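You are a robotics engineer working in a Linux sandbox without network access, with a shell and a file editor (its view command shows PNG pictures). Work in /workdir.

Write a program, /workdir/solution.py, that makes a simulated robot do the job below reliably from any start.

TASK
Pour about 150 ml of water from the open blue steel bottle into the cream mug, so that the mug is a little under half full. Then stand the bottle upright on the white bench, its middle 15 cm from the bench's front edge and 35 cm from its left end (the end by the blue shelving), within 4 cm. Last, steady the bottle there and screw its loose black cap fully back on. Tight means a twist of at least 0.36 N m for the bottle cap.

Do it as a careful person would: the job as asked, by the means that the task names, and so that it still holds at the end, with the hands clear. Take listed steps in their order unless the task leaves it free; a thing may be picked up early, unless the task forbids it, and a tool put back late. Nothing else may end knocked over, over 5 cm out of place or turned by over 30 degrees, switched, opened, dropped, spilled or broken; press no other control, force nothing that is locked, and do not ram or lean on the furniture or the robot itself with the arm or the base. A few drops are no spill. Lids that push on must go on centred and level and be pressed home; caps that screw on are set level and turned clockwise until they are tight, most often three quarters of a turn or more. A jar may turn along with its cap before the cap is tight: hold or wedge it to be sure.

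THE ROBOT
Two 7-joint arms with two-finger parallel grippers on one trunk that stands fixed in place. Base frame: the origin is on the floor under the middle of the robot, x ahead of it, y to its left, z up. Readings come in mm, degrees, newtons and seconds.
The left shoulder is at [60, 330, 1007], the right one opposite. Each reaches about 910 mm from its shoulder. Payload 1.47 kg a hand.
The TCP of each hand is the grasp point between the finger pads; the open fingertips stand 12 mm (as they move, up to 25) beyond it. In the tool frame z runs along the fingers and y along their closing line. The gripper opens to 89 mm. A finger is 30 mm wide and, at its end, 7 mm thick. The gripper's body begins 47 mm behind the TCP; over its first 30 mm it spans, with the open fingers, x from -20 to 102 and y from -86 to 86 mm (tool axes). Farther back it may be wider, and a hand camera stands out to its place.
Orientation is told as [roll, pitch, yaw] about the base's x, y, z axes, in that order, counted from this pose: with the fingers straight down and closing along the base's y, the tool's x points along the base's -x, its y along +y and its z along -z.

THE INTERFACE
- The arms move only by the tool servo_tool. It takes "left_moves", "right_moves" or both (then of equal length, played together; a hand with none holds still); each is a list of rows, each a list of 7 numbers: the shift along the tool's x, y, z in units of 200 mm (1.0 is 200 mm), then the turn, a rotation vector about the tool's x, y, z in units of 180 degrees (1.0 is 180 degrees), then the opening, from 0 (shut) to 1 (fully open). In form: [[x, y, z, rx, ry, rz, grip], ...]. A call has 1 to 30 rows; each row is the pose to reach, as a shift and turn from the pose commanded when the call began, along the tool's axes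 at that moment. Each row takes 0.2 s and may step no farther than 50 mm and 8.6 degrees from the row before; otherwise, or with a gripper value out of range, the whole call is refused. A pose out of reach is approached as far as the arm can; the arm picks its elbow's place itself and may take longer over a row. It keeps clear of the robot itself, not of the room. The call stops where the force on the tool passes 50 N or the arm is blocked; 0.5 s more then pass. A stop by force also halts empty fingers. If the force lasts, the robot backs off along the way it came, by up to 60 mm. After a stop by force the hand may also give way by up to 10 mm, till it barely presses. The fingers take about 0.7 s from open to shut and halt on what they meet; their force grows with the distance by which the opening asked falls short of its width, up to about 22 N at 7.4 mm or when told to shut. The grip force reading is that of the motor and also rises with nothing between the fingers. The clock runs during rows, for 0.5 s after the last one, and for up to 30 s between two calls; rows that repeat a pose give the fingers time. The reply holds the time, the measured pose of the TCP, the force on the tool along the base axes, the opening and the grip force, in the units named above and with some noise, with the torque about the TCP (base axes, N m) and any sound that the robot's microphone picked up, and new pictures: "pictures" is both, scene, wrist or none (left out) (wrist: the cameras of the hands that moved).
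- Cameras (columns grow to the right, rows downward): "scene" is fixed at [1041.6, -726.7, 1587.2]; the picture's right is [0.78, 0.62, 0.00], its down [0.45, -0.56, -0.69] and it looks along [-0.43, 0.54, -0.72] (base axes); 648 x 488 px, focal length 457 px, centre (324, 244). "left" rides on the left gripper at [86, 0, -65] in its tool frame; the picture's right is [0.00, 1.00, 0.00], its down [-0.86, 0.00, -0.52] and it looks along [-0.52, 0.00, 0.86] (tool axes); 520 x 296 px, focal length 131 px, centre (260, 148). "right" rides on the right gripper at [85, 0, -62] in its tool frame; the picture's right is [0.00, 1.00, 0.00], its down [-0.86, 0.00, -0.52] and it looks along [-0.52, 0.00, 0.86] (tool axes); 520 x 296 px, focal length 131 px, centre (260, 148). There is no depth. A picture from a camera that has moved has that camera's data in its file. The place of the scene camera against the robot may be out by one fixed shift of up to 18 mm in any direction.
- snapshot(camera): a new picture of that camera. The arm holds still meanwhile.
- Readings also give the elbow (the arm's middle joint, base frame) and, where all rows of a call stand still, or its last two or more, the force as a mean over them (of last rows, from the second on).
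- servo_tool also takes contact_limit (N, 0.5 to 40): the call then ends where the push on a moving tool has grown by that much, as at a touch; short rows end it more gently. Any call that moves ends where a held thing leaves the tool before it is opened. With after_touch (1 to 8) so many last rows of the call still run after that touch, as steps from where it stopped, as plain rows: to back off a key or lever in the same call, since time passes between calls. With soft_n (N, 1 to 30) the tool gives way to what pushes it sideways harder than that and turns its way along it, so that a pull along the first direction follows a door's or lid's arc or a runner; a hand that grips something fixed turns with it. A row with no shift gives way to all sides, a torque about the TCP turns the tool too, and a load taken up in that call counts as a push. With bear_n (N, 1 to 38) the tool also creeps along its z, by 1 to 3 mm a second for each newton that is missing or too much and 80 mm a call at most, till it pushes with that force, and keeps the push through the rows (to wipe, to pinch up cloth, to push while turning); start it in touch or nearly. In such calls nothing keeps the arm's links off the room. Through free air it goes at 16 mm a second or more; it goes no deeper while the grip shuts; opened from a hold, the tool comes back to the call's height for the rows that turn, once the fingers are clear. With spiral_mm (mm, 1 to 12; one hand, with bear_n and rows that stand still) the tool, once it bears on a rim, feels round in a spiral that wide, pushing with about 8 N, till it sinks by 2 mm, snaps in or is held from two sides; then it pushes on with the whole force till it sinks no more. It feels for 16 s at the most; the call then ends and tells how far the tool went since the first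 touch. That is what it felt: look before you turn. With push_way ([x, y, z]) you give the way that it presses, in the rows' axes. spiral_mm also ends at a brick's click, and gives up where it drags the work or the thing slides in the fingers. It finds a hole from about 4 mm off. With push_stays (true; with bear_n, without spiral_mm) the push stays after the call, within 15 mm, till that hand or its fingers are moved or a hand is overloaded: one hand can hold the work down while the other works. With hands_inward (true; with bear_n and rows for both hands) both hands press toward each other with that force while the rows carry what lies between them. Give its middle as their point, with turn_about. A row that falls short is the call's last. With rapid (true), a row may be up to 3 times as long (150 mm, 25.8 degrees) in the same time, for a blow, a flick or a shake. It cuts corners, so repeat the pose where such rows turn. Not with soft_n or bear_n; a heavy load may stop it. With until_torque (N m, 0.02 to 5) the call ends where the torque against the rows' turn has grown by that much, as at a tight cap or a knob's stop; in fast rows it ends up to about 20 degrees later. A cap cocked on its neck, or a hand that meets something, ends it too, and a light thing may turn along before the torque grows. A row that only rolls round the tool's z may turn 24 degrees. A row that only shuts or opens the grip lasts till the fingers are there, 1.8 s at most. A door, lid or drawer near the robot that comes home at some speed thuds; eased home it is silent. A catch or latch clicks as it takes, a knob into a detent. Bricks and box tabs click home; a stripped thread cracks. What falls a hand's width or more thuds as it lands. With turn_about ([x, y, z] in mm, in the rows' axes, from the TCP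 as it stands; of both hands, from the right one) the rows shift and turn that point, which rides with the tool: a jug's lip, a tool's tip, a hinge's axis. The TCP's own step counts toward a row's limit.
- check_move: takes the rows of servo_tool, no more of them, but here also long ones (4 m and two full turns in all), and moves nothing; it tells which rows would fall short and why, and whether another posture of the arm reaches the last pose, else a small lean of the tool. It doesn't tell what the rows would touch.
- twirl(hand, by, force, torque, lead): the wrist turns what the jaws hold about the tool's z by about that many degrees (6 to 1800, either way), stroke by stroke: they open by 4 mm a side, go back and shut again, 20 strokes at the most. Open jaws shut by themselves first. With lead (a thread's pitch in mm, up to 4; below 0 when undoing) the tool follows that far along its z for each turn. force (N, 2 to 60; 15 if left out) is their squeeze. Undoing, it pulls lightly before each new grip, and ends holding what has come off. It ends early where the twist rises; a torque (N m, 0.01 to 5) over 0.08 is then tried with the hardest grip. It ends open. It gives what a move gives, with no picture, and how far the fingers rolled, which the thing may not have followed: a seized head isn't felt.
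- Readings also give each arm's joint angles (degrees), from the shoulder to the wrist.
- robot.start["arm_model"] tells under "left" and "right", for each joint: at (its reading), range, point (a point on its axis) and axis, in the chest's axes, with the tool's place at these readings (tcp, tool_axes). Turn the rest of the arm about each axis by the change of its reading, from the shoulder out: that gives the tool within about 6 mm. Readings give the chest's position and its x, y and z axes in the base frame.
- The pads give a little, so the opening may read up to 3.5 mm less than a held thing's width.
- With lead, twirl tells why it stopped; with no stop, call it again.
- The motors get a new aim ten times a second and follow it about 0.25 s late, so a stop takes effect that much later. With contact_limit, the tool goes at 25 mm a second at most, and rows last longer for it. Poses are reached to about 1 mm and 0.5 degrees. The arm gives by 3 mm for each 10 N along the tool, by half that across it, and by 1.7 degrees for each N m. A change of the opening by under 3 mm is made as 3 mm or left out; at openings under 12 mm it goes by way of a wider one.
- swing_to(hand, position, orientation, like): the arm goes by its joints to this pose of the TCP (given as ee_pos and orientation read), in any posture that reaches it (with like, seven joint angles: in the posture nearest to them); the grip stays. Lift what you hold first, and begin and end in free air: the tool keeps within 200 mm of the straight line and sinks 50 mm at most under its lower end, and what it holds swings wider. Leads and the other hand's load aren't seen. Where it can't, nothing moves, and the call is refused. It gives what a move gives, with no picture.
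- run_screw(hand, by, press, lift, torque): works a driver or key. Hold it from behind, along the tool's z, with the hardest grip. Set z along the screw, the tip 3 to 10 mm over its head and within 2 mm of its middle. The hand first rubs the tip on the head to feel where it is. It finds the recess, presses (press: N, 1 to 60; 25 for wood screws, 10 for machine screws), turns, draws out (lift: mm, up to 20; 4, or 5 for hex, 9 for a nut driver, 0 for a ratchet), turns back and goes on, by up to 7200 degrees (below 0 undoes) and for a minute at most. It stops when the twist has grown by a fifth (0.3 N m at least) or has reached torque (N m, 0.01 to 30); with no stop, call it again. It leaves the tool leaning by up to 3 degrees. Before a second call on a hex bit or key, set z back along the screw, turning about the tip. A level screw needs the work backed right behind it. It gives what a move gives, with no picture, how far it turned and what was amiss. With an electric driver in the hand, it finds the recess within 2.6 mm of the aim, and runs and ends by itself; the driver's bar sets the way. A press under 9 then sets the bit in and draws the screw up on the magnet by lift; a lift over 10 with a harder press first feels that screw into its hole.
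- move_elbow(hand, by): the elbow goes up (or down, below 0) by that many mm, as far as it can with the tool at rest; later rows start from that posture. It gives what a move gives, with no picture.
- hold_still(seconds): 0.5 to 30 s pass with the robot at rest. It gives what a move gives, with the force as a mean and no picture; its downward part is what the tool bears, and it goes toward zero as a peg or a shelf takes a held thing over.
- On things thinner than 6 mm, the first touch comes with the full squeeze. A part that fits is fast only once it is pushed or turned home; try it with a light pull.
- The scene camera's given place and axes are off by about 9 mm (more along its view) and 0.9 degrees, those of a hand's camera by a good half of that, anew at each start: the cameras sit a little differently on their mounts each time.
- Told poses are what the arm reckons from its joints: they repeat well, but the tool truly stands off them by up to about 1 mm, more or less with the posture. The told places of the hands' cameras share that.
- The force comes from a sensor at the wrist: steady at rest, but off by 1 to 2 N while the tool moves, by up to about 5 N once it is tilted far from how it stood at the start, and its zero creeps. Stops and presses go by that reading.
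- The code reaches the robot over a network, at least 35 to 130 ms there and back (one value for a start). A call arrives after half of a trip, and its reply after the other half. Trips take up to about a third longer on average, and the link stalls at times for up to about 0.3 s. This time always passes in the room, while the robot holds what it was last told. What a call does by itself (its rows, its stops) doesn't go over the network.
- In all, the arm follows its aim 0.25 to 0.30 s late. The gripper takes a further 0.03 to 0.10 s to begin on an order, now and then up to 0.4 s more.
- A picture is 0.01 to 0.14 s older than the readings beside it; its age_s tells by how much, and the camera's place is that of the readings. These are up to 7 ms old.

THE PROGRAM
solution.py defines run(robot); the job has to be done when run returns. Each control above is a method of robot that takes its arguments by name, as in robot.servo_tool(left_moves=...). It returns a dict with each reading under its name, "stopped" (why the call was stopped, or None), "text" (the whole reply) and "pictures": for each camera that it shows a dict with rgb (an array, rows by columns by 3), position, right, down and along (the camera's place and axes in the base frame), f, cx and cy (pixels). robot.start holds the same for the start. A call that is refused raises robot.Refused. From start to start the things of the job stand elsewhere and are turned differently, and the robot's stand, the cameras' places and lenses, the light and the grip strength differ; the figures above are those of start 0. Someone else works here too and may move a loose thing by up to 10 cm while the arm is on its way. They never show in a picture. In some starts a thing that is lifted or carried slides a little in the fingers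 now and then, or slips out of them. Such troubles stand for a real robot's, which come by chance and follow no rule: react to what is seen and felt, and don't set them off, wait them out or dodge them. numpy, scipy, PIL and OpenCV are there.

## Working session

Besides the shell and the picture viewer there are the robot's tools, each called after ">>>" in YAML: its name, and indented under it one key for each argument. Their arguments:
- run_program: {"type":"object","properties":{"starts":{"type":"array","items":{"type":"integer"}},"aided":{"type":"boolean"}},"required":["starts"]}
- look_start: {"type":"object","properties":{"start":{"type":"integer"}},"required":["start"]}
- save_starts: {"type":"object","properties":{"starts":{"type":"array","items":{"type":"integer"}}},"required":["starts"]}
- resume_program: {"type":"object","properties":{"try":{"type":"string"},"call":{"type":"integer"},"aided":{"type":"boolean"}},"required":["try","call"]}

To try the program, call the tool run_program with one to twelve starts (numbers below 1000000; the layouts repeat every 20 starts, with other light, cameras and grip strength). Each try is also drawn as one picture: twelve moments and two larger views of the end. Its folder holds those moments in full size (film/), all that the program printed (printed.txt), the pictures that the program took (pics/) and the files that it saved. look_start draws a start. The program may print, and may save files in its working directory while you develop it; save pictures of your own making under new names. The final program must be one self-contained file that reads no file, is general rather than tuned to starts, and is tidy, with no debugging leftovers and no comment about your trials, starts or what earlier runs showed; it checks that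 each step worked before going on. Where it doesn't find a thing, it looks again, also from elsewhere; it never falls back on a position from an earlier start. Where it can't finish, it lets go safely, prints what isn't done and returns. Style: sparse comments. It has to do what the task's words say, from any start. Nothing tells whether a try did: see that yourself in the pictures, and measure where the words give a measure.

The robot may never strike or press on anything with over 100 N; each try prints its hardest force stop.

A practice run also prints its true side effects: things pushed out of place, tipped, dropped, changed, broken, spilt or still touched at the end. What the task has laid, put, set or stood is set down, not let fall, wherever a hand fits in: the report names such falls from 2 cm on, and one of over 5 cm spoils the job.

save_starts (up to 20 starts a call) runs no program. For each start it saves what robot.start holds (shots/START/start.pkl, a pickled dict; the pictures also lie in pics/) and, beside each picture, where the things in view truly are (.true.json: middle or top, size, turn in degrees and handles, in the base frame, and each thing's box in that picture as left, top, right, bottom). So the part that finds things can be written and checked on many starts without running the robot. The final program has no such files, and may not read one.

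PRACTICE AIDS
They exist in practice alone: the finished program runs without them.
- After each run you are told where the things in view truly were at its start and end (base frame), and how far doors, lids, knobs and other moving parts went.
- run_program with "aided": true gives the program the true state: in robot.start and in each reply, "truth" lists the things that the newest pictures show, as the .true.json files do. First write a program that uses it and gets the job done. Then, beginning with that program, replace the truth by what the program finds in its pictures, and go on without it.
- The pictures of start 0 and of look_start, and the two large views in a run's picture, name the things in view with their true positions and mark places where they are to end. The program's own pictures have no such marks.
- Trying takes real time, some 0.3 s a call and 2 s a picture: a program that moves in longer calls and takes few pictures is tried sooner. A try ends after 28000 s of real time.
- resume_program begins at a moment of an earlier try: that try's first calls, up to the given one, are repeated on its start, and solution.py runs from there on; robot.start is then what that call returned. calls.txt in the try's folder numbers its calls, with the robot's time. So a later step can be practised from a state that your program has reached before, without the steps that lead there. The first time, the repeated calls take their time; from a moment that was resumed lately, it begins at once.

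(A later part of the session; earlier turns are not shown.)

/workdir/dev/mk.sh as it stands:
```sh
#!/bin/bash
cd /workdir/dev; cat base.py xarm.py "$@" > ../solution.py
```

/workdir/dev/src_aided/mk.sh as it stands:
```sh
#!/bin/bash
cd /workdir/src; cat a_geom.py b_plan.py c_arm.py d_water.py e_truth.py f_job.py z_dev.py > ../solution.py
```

```bash
cd /workdir; ls; ls src dev; wc -l src/*.py; cat src/mk.sh; cat src/a_geom.py
```

```text
dev
pics
runs
shots
solution.py
src
start0
dev:
base.py
c1.py
c2.py
c3.py
dbg.py
e1.py
e2.py
e3.py
e4.py
e5.py
e6.py
e7.py
e8.py
ed.py
f1.py
f2.py
fake.py
fk.sh
l1.py
l2.py
l3.py
lay.py
logs.py
m1.py
m2.py
mk.sh
p1.py
p10.py
p11.py
p12.py
p13.py
p2.py
p3.py
p4.py
p5.py
p6.py
p7.py
p8.py
p9.py
pl1.py
pl2.py
plan.py
q1.py
q2.py
q3.py
q4.py
s1.py
s2.py
see.py
src_aided
t1.py
t2.py
t3.py
t4.py
t5.py
tr.py
v1.py
v2.py
v3.py
v4.py
v5.py
v6.py
w1.py
w2.py
w3.py
w4.py
w5.py
w6.py
w7.py
w8.py
x1.py
x2.py
x3.py
x4.py
xarm.py

src:
a_geom.py
b_plan.py
c_arm.py
d_water.py
e_see.py
f_job.py
mk.sh
mkx.sh
y_faults.py
z_dev.py
  215 src/a_geom.py
  144 src/b_plan.py
  115 src/c_arm.py
   74 src/d_water.py
  488 src/e_see.py
  616 src/f_job.py
   94 src/y_faults.py
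   87 src/z_dev.py
 1833 total
#!/bin/bash
# mk.sh dev | faults | final
cd /workdir/src
if [ "$1" = final ]; then cat a_geom.py b_plan.py c_arm.py d_water.py e_see.py f_job.py | grep -v '^\s*note(' > ../solution.py
elif [ "$1" = faults ]; then cat a_geom.py b_plan.py c_arm.py d_water.py e_see.py f_job.py z_dev.py y_faults.py > ../solution.py
else cat a_geom.py b_plan.py c_arm.py d_water.py e_see.py f_job.py z_dev.py > ../solution.py; fi
"""Pour 150 ml from the bottle into the mug, stand the bottle on its spot and screw its cap on.

Lengths are in mm, angles in degrees, volumes in ml, positions in the robot's base frame.
"""
import contextlib
import copy
import itertools
import math
import warnings

import cv2
import numpy as np
from scipy.ndimage import gaussian_filter1d, minimum_filter1d
from scipy.optimize import least_squares
from scipy.spatial.transform import Rotation

POUR_ML = 150.0
SPOT = (150.0, 350.0)           # from the bench's front edge and from its left end
TWIST = 0.58                    # N m at the wrist; well over what counts as tight
BENCH_Z = 760.0
BOTTLE_R, BOTTLE_H, LIP_R = 38.0, 213.0, 18.5
MUG_R, MUG_H, HANDLE_R = 39.0, 95.0, 78.0
MUG_INNER_R, MUG_FLOOR = 36.0, 7.5
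CAP_R, CAP_H = 23.0, 18.0
FULL_GAP = 89.0
HOVER_Z = 1100.0
CARRY_LOW, CARRY_HIGH = 35.0, 130.0

HANDS = ("left", "right")
X, Y, UP = np.eye(3)
FINGERS_DOWN = np.diag([-1.0, 1.0, -1.0])


class Setback(Exception):
    """A step did not work out."""


class Moved(Setback):
    """A thing was seen at a new place, so the way to it has to be planned again."""


# ---------------------------------------------------------------- geometry

def rotvec(v):
    return Rotation.from_rotvec(v).as_matrix()


def logrot(R):
    return Rotation.from_matrix(R).as_rotvec()


def turn(axis, deg):
    return rotvec(np.radians(deg)[..., None] * axis)


def unit(v):
    return v / np.linalg.norm(v, axis=-1, keepdims=True)


def apply(R, v):
    return (R @ np.asarray(v, float)[..., None])[..., 0]


def heading(deg):
    return apply(turn(UP, deg), X)


def bearing(v):
    return np.degrees(np.arctan2(v[..., 1], v[..., 0]))


def wrap(deg):
    return (deg + 180.0) % 360.0 - 180.0


def at_height(p, z):
    p = np.array(p, float)
    p[..., 2] = z
    return p


def apart(a, b):
    return float(np.hypot(a[0] - b[0], a[1] - b[1]))


def ring(radius, z, count):
    return radius * heading(np.arange(count) * 360.0 / count) + z * UP


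def from_rpy(rpy):
    return Rotation.from_euler("xyz", rpy, degrees=True).as_matrix() @ FINGERS_DOWN


def to_rpy(R):
    with warnings.catch_warnings():
        warnings.simplefilter("ignore")
        return Rotation.from_matrix(R @ FINGERS_DOWN).as_euler("xyz", degrees=True).tolist()


def tool_axes(yaw, dip=90.0):
    """Fingers pointing along the heading yaw and dip degrees below the level."""
    return turn(UP, yaw) @ turn(Y, dip - 90.0) @ FINGERS_DOWN


class Kinematics:
    """One arm's joints; works on many postures at once."""

    def __init__(self, model, chest):
        self.at = np.array(model["at"], float)
        self.axis = unit(np.array(model["axis"], float))
        self.point = np.array(model["point"], float) + chest
        self.low, self.high = np.array(model["range"], float).T
        self.tcp = np.array(model["tcp"], float) + chest
        self.axes = Rotation.from_matrix(np.array(model["tool_axes"], float).T).as_matrix()
        self.cross = np.cross(np.eye(3), self.axis[:, None])

    def forward(self, q):
        d = np.radians(q - self.at)[..., None, None]
        steps = np.eye(3) + np.sin(d) * self.cross + (1 - np.cos(d)) * (self.cross @ self.cross)
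        R, t = np.eye(3), np.zeros((len(q), 3))
        joints, axes = np.empty((2, len(q), 7, 3))
        for i in range(7):
            joints[:, i] = R @ self.point[i] + t
            axes[:, i] = R @ self.axis[i]
            R = R @ steps[:, i]
            t = joints[:, i] - R @ self.point[i]
        return R @ self.tcp + t, R @ self.axes, joints, axes

    def solve(self, q, p, R, rounds):
        """Least joint motion toward the poses, as the robot does it; also what is left to go."""
        for i in range(rounds + 1):
            tp, tR, joints, axes = self.forward(q)
            error = np.c_[(p - tp) / 300, logrot(R @ tR.swapaxes(1, 2))]
            size = np.linalg.norm(error, axis=1)
            if i == rounds:
                return q, size * 300
            J = np.concatenate([np.cross(axes, tp[:, None] - joints) / 300, axes], axis=2)
            error *= np.minimum(1, 0.5 / (size + 1e-9))[:, None]
            gram = J.swapaxes(1, 2) @ J + 1e-3 * np.eye(6)
            q = q + np.degrees(J @ np.linalg.solve(gram, error[..., None]))[..., 0]

    def links(self, q):
        """The tool's pose, and balls (x, y, z, radius) that cover the arm: upper arm, elbow, wrist and the rest."""
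        p, R, joints, axes = self.forward(q)
        shoulder, elbow, wrist, back = joints[:, 1], joints[:, 3], joints[:, 5], joints[:, 6]
        along = unit(p - back)
        forearm = axes[:, 4] * np.sum((elbow - wrist) * axes[:, 4], axis=1)[:, None]
        balls = [((shoulder + elbow) / 2, 70), (elbow, 72), (wrist, 60), (back - 95 * along, 56),
                 (back - 45 * along, 50), (back + 5 * along, 44)]
        balls += [(wrist + share * forearm, 58) for share in (0.2, 0.4, 0.6, 0.8)]
        return p, R, np.stack([np.c_[c, np.full(len(q), r)] for c, r in balls], axis=1)


def hand_balls(gap):
    """Balls that cover the gripper and its camera, in the tool frame; the fingers come first."""
    tip = 12 + 0.25 * (FULL_GAP - gap)
    sides = [(8, gap / 2 + 4, tip - 8, 8), (-8, gap / 2 + 4, tip - 8, 8), (0, gap / 2 + 7, -14, 16),
             (0, gap / 2 + 14, -38, 18), (0, gap / 4 + 43, -62, 22), (0, 30, -95, 38)]
    middle = [(86, 0, -65, 19), (62, 0, -85, 24), (70, 0, -110, 24), (-52, 0, -95, 26), (0, 0, -125, 44)]
    return np.array([(x, s * y, z, r) for x, y, z, r in sides for s in (1, -1)] + middle, float)


def carried(balls, p, R):
    centres = balls[:, :3] @ R.swapaxes(-1, -2) + p[..., None, :]
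    return np.concatenate([centres, np.broadcast_to(balls[:, 3:], centres.shape[:-1] + (1,))], axis=-1)


class Bench:
    """The bench's frame: u runs in from the front edge, v along it from the left end."""

    def __init__(self, corner, yaw):
        self.corner, self.yaw = at_height(corner, BENCH_Z), yaw
        self.u, self.v = heading(yaw), heading(yaw - 90.0)

    def point(self, u, v):
        return self.corner + np.multiply.outer(u, self.u) + np.multiply.outer(v, self.v)

    def coords(self, p):
        return (p - self.corner) @ self.u, (p - self.corner) @ self.v


class Room:
    """What a motion must keep clear of. Behind the bench's free front strip, clutter is assumed."""
    CLUTTER = ((255, 150, 40), (360, 0, 70), (285, 660, 160), (500, 0, 450), (0, 1280, 300))
    ROBOT = (((60, 330), 65, 300), ((60, -330), 65, 300), ((-40, 0), 45, 900))

    def __init__(self, bench, posts, balls):
        self.bench, self.posts, self.balls = bench, [*posts, *self.ROBOT], balls

    def clearance(self, balls):
        c, radius = balls[..., :3], balls[..., 3]
        x, y, z = c[..., 0], c[..., 1], c[..., 2] - BENCH_Z

        def gap(*beyond):
            return np.sqrt(sum(np.maximum(b, 0) ** 2 for b in beyond))

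        gaps = [gap(x - 165, np.abs(y) - 455, z + 15), gap(x + 250)]
        gaps += [gap(np.hypot(x - p[0], y - p[1]) - r, z - height) for p, r, height in self.posts]
        if self.bench is None:
            gaps.append(gap(z - BOTTLE_H))
        else:
            u, v = self.bench.coords(c)
            gaps += [gap(-u, -v, z), gap(v + 330)]
            gaps += [gap(u0 - u, v0 - v, z - height) for u0, v0, height in self.CLUTTER]
        others = c @ (-2 * self.balls[:, :3].T) + np.sum(self.balls[:, :3] ** 2, axis=1)
        others = np.sqrt((others + np.sum(c * c, axis=-1, keepdims=True)).clip(0)) - self.balls[:, 3]
        return (np.minimum(np.min(gaps, axis=0), others.min(axis=-1)) - radius).min(axis=-1)


def posts_of(name, p):
    """A thing as upright cylinders: place, radius, height."""
    shapes = {"bottle": ((BOTTLE_R, 175), (22, BOTTLE_H + 6)), "cap": ((CAP_R, CAP_H),),
              "mug": ((MUG_R, MUG_H), (HANDLE_R, MUG_H - 10))}
    return [(p, r, height) for r, height in shapes[name]]
```

```bash
cd /workdir; cat src/b_plan.py src/c_arm.py src/d_water.py
```

```text
# ---------------------------------------------------------------- planning

def shortfall(value, good, least):
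    """A cost that is 0 from good on, grows to 1 at least and is endless below that."""
    return np.where(value < least, np.inf, np.clip((good - value) / (good - least), 0, 1) ** 2)


class Routes:
    """Many possible motions of one arm, played through together, each with its cost, choices and named poses."""

    def __init__(self, kin, q, cost=None, notes=None):
        self.kin, self.q = kin, np.atleast_2d(q)
        self.cost = np.zeros(len(self.q)) if cost is None else cost
        self.notes = notes or {}

    def __getitem__(self, key):
        return self.notes[key]

    def pose(self, name):
        return self[name + " place"], self[name + " axes"]

    def pick(self, index):
        return Routes(self.kin, self.q[index], self.cost[index], {k: v[index] for k, v in self.notes.items()})

    def best(self, count=None):
        order = np.argsort(self.cost)[:count]
        order = order[np.isfinite(self.cost[order])]
        if not len(order):
            raise Setback("there is no safe way for the arm")
        return self.pick(order)

    def choice(self):
        """The cheapest route alone."""
        routes = self.best(1)
        routes.cost, routes.notes = routes.cost[0], {k: v[0] for k, v in routes.notes.items()}
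        return routes

    def branch(self, **options):
        combos = np.array(list(itertools.product(*options.values())), float)
        routes = self.pick(np.repeat(np.arange(len(self.q)), len(combos)))
        routes.notes.update(zip(options, np.tile(combos, (len(self.q), 1)).T))
        return routes

    def mark(self, name, p, R):
        count = len(self.q)
        self.notes[name + " place"] = np.broadcast_to(p, (count, 3))
        self.notes[name + " axes"] = np.broadcast_to(R, (count, 3, 3))

    def strain(self, q, room, load):
        p, R, links = self.kin.links(q)
        margin = np.minimum(q - self.kin.low, self.kin.high - q).min(axis=1)
        span = np.linalg.norm(links[:, 2, :3] - self.kin.point[1], axis=1)
        folded = np.linalg.norm(p - 60 * R[..., 2] - links[:, 0, :3], axis=1)
        return (shortfall(margin, 25, 4) + shortfall(650 - span, 25, 2) + shortfall(folded, 240, 180)
                + shortfall(room.clearance(links[:, 1:]), 40, 8)
                + shortfall(room.clearance(carried(load, p, R)), 18, 1))

    def move(self, name, p, R, room, load, steps):
        """A straight move of the tool."""
        self.mark(name, p, R)
        p0, R0, _, _ = self.kin.forward(self.q)
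        spin = logrot(R @ R0.swapaxes(1, 2))
        shares = np.arange(1, steps + 1) / steps
        return self.follow([(p0 + s * (p - p0), rotvec(s * spin) @ R0) for s in shares], room, load)

    def follow(self, poses, room, load):
        worst = np.zeros(len(self.q))
        for p, R in poses:
            q, missed = self.kin.solve(self.q, p, R, 3)
            jump = np.abs(q - self.q).max(axis=1)
            cost = self.strain(q, room, load) + shortfall(50 - jump, 25, 0) + np.where(missed > 2, np.inf, 0)
            self.q, worst = q, np.maximum(worst, cost)
            self.cost = self.cost + jump / 1000
        self.cost = self.cost + worst
        return self.best()

    def enter(self, p, R, room, load):
        """A swing by the joints to the pose, into each kind of posture that reaches it."""
        self.mark("entry", p, R)
        routes = self.branch(upper=(-50, 0, 50), fore=(-150, -90, -30, 0, 30, 90, 150))
        p, R = routes.pose("entry")
        kin, start = self.kin, routes.q
        aim = bearing(p - 200 * R[..., 2] - kin.point[0]) * np.sign(kin.axis[0, 2])
        seed = np.zeros_like(start) + (0, 15, 0, 75, 0, 55, 0)
        seed[:, 0], seed[:, 2], seed[:, 4] = aim - 0.7 * routes["upper"], routes["upper"], routes["fore"]
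        seed = np.where(((routes["upper"] == 0) & (routes["fore"] == 0))[:, None], start, seed)
        _, tR, _, axes = kin.forward(seed)
        roll = np.sum(np.cross(tR[..., 1], R[..., 1]) * axes[:, 6], axis=1)
        seed[:, 6] += np.degrees(np.arctan2(roll, np.sum(tR[..., 1] * R[..., 1], axis=1)))
        q, missed = kin.solve(seed, p, R, 16)
        routes.q = routes.notes["posture"] = wrap(q)
        routes.cost = routes.cost + np.where(missed > 1, np.inf, routes.strain(routes.q, room, load))
        routes.notes["start"] = start
        routes = routes.best()
        start, sweep = routes["start"], routes.q - routes["start"]
        free = []
        for share in np.arange(10) / 10:
            tp, tR, links = kin.links(start + share * sweep)
            free.append(room.clearance(np.concatenate([links[:, 1:], carried(load, tp, tR)], axis=1)))
        least = np.minimum(25, free[0] - 3)
        routes.cost += shortfall(np.min(free, axis=0), least + 45, least) + np.abs(sweep).max(axis=1) / 600
        routes.cost += shortfall(180 - np.abs(routes.q[:, 2]), 100, 0)
        return routes.best()


class Hold:
    """How the bottle sits in a hand that grips it from the side, camera up: its foot in the tool frame."""
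    FRAME = np.column_stack([-UP, Y, X])

    def __init__(self, foot):
        self.foot = np.array(foot, float)
        body = [(0, 0, z, r) for z, r in ((40, 38), (70, 38), (100, 38), (140, 38), (170, 30), (200, 23))]
        body = np.vstack([np.c_[ring(BOTTLE_R - 8, 8, 10), np.full(10, 9.0)], body])
        self.balls = np.vstack([hand_balls(2 * BOTTLE_R), carried(body, self.foot, self.FRAME)])

    def upright(self, place, yaw):
        """The tool's pose that has the bottle upright with its foot at place."""
        R = tool_axes(yaw + 180.0, 180.0)
        return place - apply(R, self.foot), R

    def pouring(self, side):
        """Tilts and tool poses of a roll about the fingers' axis, for yaw 0 and a mug at the origin.

        The lip comes to just short of the mug's middle, as low as hand and bottle allow.
        """
        rolls = np.arange(0.0, 125.0)
        R = self.upright(np.zeros(3), 0.0)[1] @ turn(UP, side * rolls)
        axis = R[..., 0]
        tilts = np.degrees(np.arccos(np.clip(axis[:, 2], -1, 1)))
        toward = unit(at_height(np.vstack([axis[1:2], axis[1:]]), 0))
        downhill = toward * axis[:, 2:] - UP * np.sin(np.radians(tilts))[:, None]
        lip = R @ self.foot + BOTTLE_H * axis + LIP_R * downhill
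        p = -np.interp(tilts, (0, 50), (120, 12))[:, None] * toward - lip + (MUG_H + 25) * UP
        balls = carried(self.balls, p, R)
        rise = (CARRY_LOW + balls[..., 3] - balls[..., 2]).max(axis=1).clip(0)
        for _, radius, height in posts_of("mug", None):
            beside = np.maximum(np.hypot(balls[..., 0], balls[..., 1]) - radius, 0)
            reach = (balls[..., 3] + 15) ** 2 - beside ** 2
            need = np.where(reach > 0, height + np.sqrt(reach.clip(0)) - balls[..., 2], 0)
            rise = np.maximum(rise, need.max(axis=1))
        z = (p[:, 2] + rise - 2.0 * np.abs(rolls[:, None] - rolls)).max(axis=1)
        return tilts, at_height(p, z), R


# ---------------------------------------------------------------- the arms

class Link:
    """The robot, and its newest readings."""

    def __init__(self, robot):
        self.robot, self.last = robot, robot.start

    def call(self, name, **arguments):
        try:
            reply = getattr(self.robot, name)(**arguments)
        except self.robot.Refused as refusal:
            raise Setback(f"{name} was refused: {refusal}") from None
        self.last = {**self.last, **reply}
        return reply


class Arm:
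    def __init__(self, link, hand):
        self.link, self.hand, self.opening, self.holds = link, hand, 1.0, None
        start = link.robot.start
        self.kin = Kinematics(start["arm_model"][hand], np.array(start["chest position"], float))
        self.shoulder = self.kin.point[0]
        self.home = self.shoulder + (300, 120 * np.sign(self.shoulder[1]), 170)
        self.ahead = float(bearing(self.p - self.shoulder))

    def reading(self, name):
        return np.array(self.link.last[f"{self.hand}_{name}"], float)

    @property
    def p(self):
        return self.reading("ee_pos")

    @property
    def R(self):
        return from_rpy(self.reading("orientation"))

    @property
    def gap(self):
        return float(self.reading("finger_gap"))

    @property
    def low(self):
        return self.p[2] < HOVER_Z - 20

    def routes(self):
        return Routes(self.kin, self.reading("joint angles"))

    def balls(self, q=None):
        p, R, links = self.kin.links((self.reading("joint angles") if q is None else q)[None])
        return np.vstack([links[0], carried(hand_balls(self.gap), p[0], R[0])])

    def servo(self, poses, **options):
        p0, R0 = self.p, self.R
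        rows = [[*(R0.T @ (p - p0) / 200).tolist(), *(logrot(R0.T @ R) / np.pi).tolist(), self.opening]
                for p, R in poses]
        return self.link.call("servo_tool", **{self.hand + "_moves": rows}, **options)

    def follow(self, poses, **options):
        for first in range(0, len(poses), 30):
            stopped = self.servo(poses[first:first + 30], **options)["stopped"]
            if stopped:
                raise Setback(f"the {self.hand} arm was stopped: {stopped}")
        p, R = poses[-1]
        if np.linalg.norm(self.p - p) > 8 or np.linalg.norm(logrot(R.T @ self.R)) > 0.07:
            raise Setback(f"the {self.hand} arm fell short")

    def line(self, p, R, mm, deg):
        """Rows along a straight way that start and end gently."""
        p0, R0 = self.p, self.R
        spin = logrot(R0.T @ R)
        count = math.ceil(1.3 * max(np.linalg.norm(p - p0) / mm, np.degrees(np.linalg.norm(spin)) / deg, 0.1))
        t = np.arange(1, count + 1) / count
        return [(p0 + s * (p - p0), R0 @ rotvec(s * spin)) for s in t - 0.3 * np.sin(2 * np.pi * t) / (2 * np.pi)]

    def move(self, p, R=None, mm=30.0, deg=6.0):
        self.follow(self.line(p, self.R if R is None else R, mm, deg))

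    def ease(self, p, R=None):
        """A slow move close to things, which an unexpected touch ends."""
        self.follow(self.line(p, self.R if R is None else R, 8, 2), contact_limit=6)

    def touch(self, p, limit):
        """Go toward p till something is met; tells whether it was."""
        p0, R = self.p, self.R
        count = int(np.clip(np.linalg.norm(p - p0) / 2, 1, 30))
        poses = [(p0 + (p - p0) * (i + 1) / count, R) for i in range(count)]
        return bool(self.servo(poses, contact_limit=limit)["stopped"])

    def grip(self, opening):
        self.opening = opening
        self.servo([(self.p, self.R)] * 2)

    def swing(self, posture):
        """To a posture along the straight way in the joints, in short swings; a refused stage is left out."""
        start = self.reading("joint angles")
        count = math.ceil((np.abs(posture - start).max() - 4) / 40)
        for stage in range(1, count + 1):
            q = start + (posture - start) * stage / count
            p, R, _, _ = self.kin.forward(q[None])
            try:
                reply = self.link.call("swing_to", hand=self.hand, position=p[0].tolist(),
                                       orientation=to_rpy(R[0]), like=q.tolist())
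            except Setback:
                if stage == count:
                    raise
                continue
            if reply["stopped"]:
                raise Setback(f"the {self.hand} arm was stopped: {reply['stopped']}")

    def weigh(self, seconds=0.5):
        """The downward load on the tool in N, with the sensor's offset."""
        return -self.link.call("hold_still", seconds=seconds)[self.hand + "_mean force"][2]


# ---------------------------------------------------------------- the water

class Water:
    """How much has left the bottle, from weighings and from the flow that its shape allows at each tilt.

    Each hypothesis is a first fill and a flow factor. The force sensor's zero creeps, jumps a
    little with each move and depends on the tilt; a Kalman filter follows that under every hypothesis.
    """
    EMPTY_N, N_PER_ML = 1.6, 0.00981
    FLOW = 0.46                  # ml/s at 1 mm of head over the lip
    CREEP, JUMP, SLOPE, BEND, NOISE = 0.015, 0.12, 0.02, 0.0003, 0.025
    HEADS = np.arange(0.0, 36.0)

    def __init__(self, weight, time):
        fill, factor = np.meshgrid(np.arange(-150.0, 151.0, 2.0), np.linspace(-0.5, 0.5, 7))
        self.score = -0.5 * ((fill / 40) ** 2 + (factor / 0.25) ** 2).ravel()
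        self.fill = (fill.ravel() + (weight - self.EMPTY_N) / self.N_PER_ML).clip(0)
        self.rate = self.FLOW * np.exp(factor.ravel())
        self.level, self.time = self.fill.copy(), time
        self.offsets = np.zeros((len(self.fill), 4))
        self.offsets[:, 0] = -self.N_PER_ML * self.level
        self.cov = np.diag([10.0, self.JUMP, self.SLOPE, self.BEND]) ** 2

    @classmethod
    def holds(cls, tilt, heads):
        """The volume in the bottle when the water stands so many mm over its lip."""
        z = np.arange(4.0, BOTTLE_H, 2.0)
        radius = np.interp(z, (150, 188), (34.0, LIP_R))
        s, c = math.sin(math.radians(tilt)), math.cos(math.radians(tilt))
        x = np.clip((np.asarray(heads)[..., None] - LIP_R * s + (BOTTLE_H - z) * c) / s / radius, -1, 1)
        return np.sum(radius ** 2 * (np.pi / 2 + np.arcsin(x) + x * np.sqrt(1 - x * x)), axis=-1) / 500

    def flow(self, tilt):
        return self.rate * np.interp(self.level, self.holds(tilt, self.HEADS), self.HEADS) ** 1.5

    def run(self, until, tilt, to_tilt=None):
        """Let the water run up to a time, at a steady or evenly changing tilt."""
        span = max(until - self.time, 0.0)
        count = max(1, math.ceil(span / 0.1))
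        for share in (np.arange(count) + 0.5) / count:
            now = tilt if to_tilt is None else tilt + share * (to_tilt - tilt)
            self.level = (self.level - self.flow(max(now, 5.0)) * span / count).clip(0)
        self.time += span
        self.cov[0, 0] += self.CREEP ** 2 * span

    def moved(self):
        self.offsets[:, 1] = self.cov[1] = self.cov[:, 1] = 0
        self.cov[1, 1] = self.JUMP ** 2

    def weighed(self, load, tilt):
        terms = np.array([1, 1, tilt - 75, (tilt - 75) ** 2])
        miss = load - self.N_PER_ML * self.level - self.offsets @ terms
        spread = terms @ self.cov @ terms + self.NOISE ** 2
        gain = self.cov @ terms / spread
        self.score -= 5 * np.log1p(miss ** 2 / spread / 9)
        self.offsets += miss[:, None] * gain
        self.cov -= np.outer(gain, gain) * spread

    def mean(self, values):
        return float(np.average(values, weights=np.exp(self.score - self.score.max())))

    @property
    def poured(self):
        return self.mean(self.fill - self.level)

    def tilt_for(self, flow, caution):
        """The tilt that gives this flow, should there be caution deviations more water than thought."""
        level = self.mean(self.level)
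        level += caution * math.sqrt(self.mean((self.level - level) ** 2))
        head = (flow / self.mean(self.rate)) ** (2 / 3)
        tilts = np.arange(116.0, 40.0, -2.0)
        return float(np.interp(level, [self.holds(t, head) for t in tilts], tilts))
```

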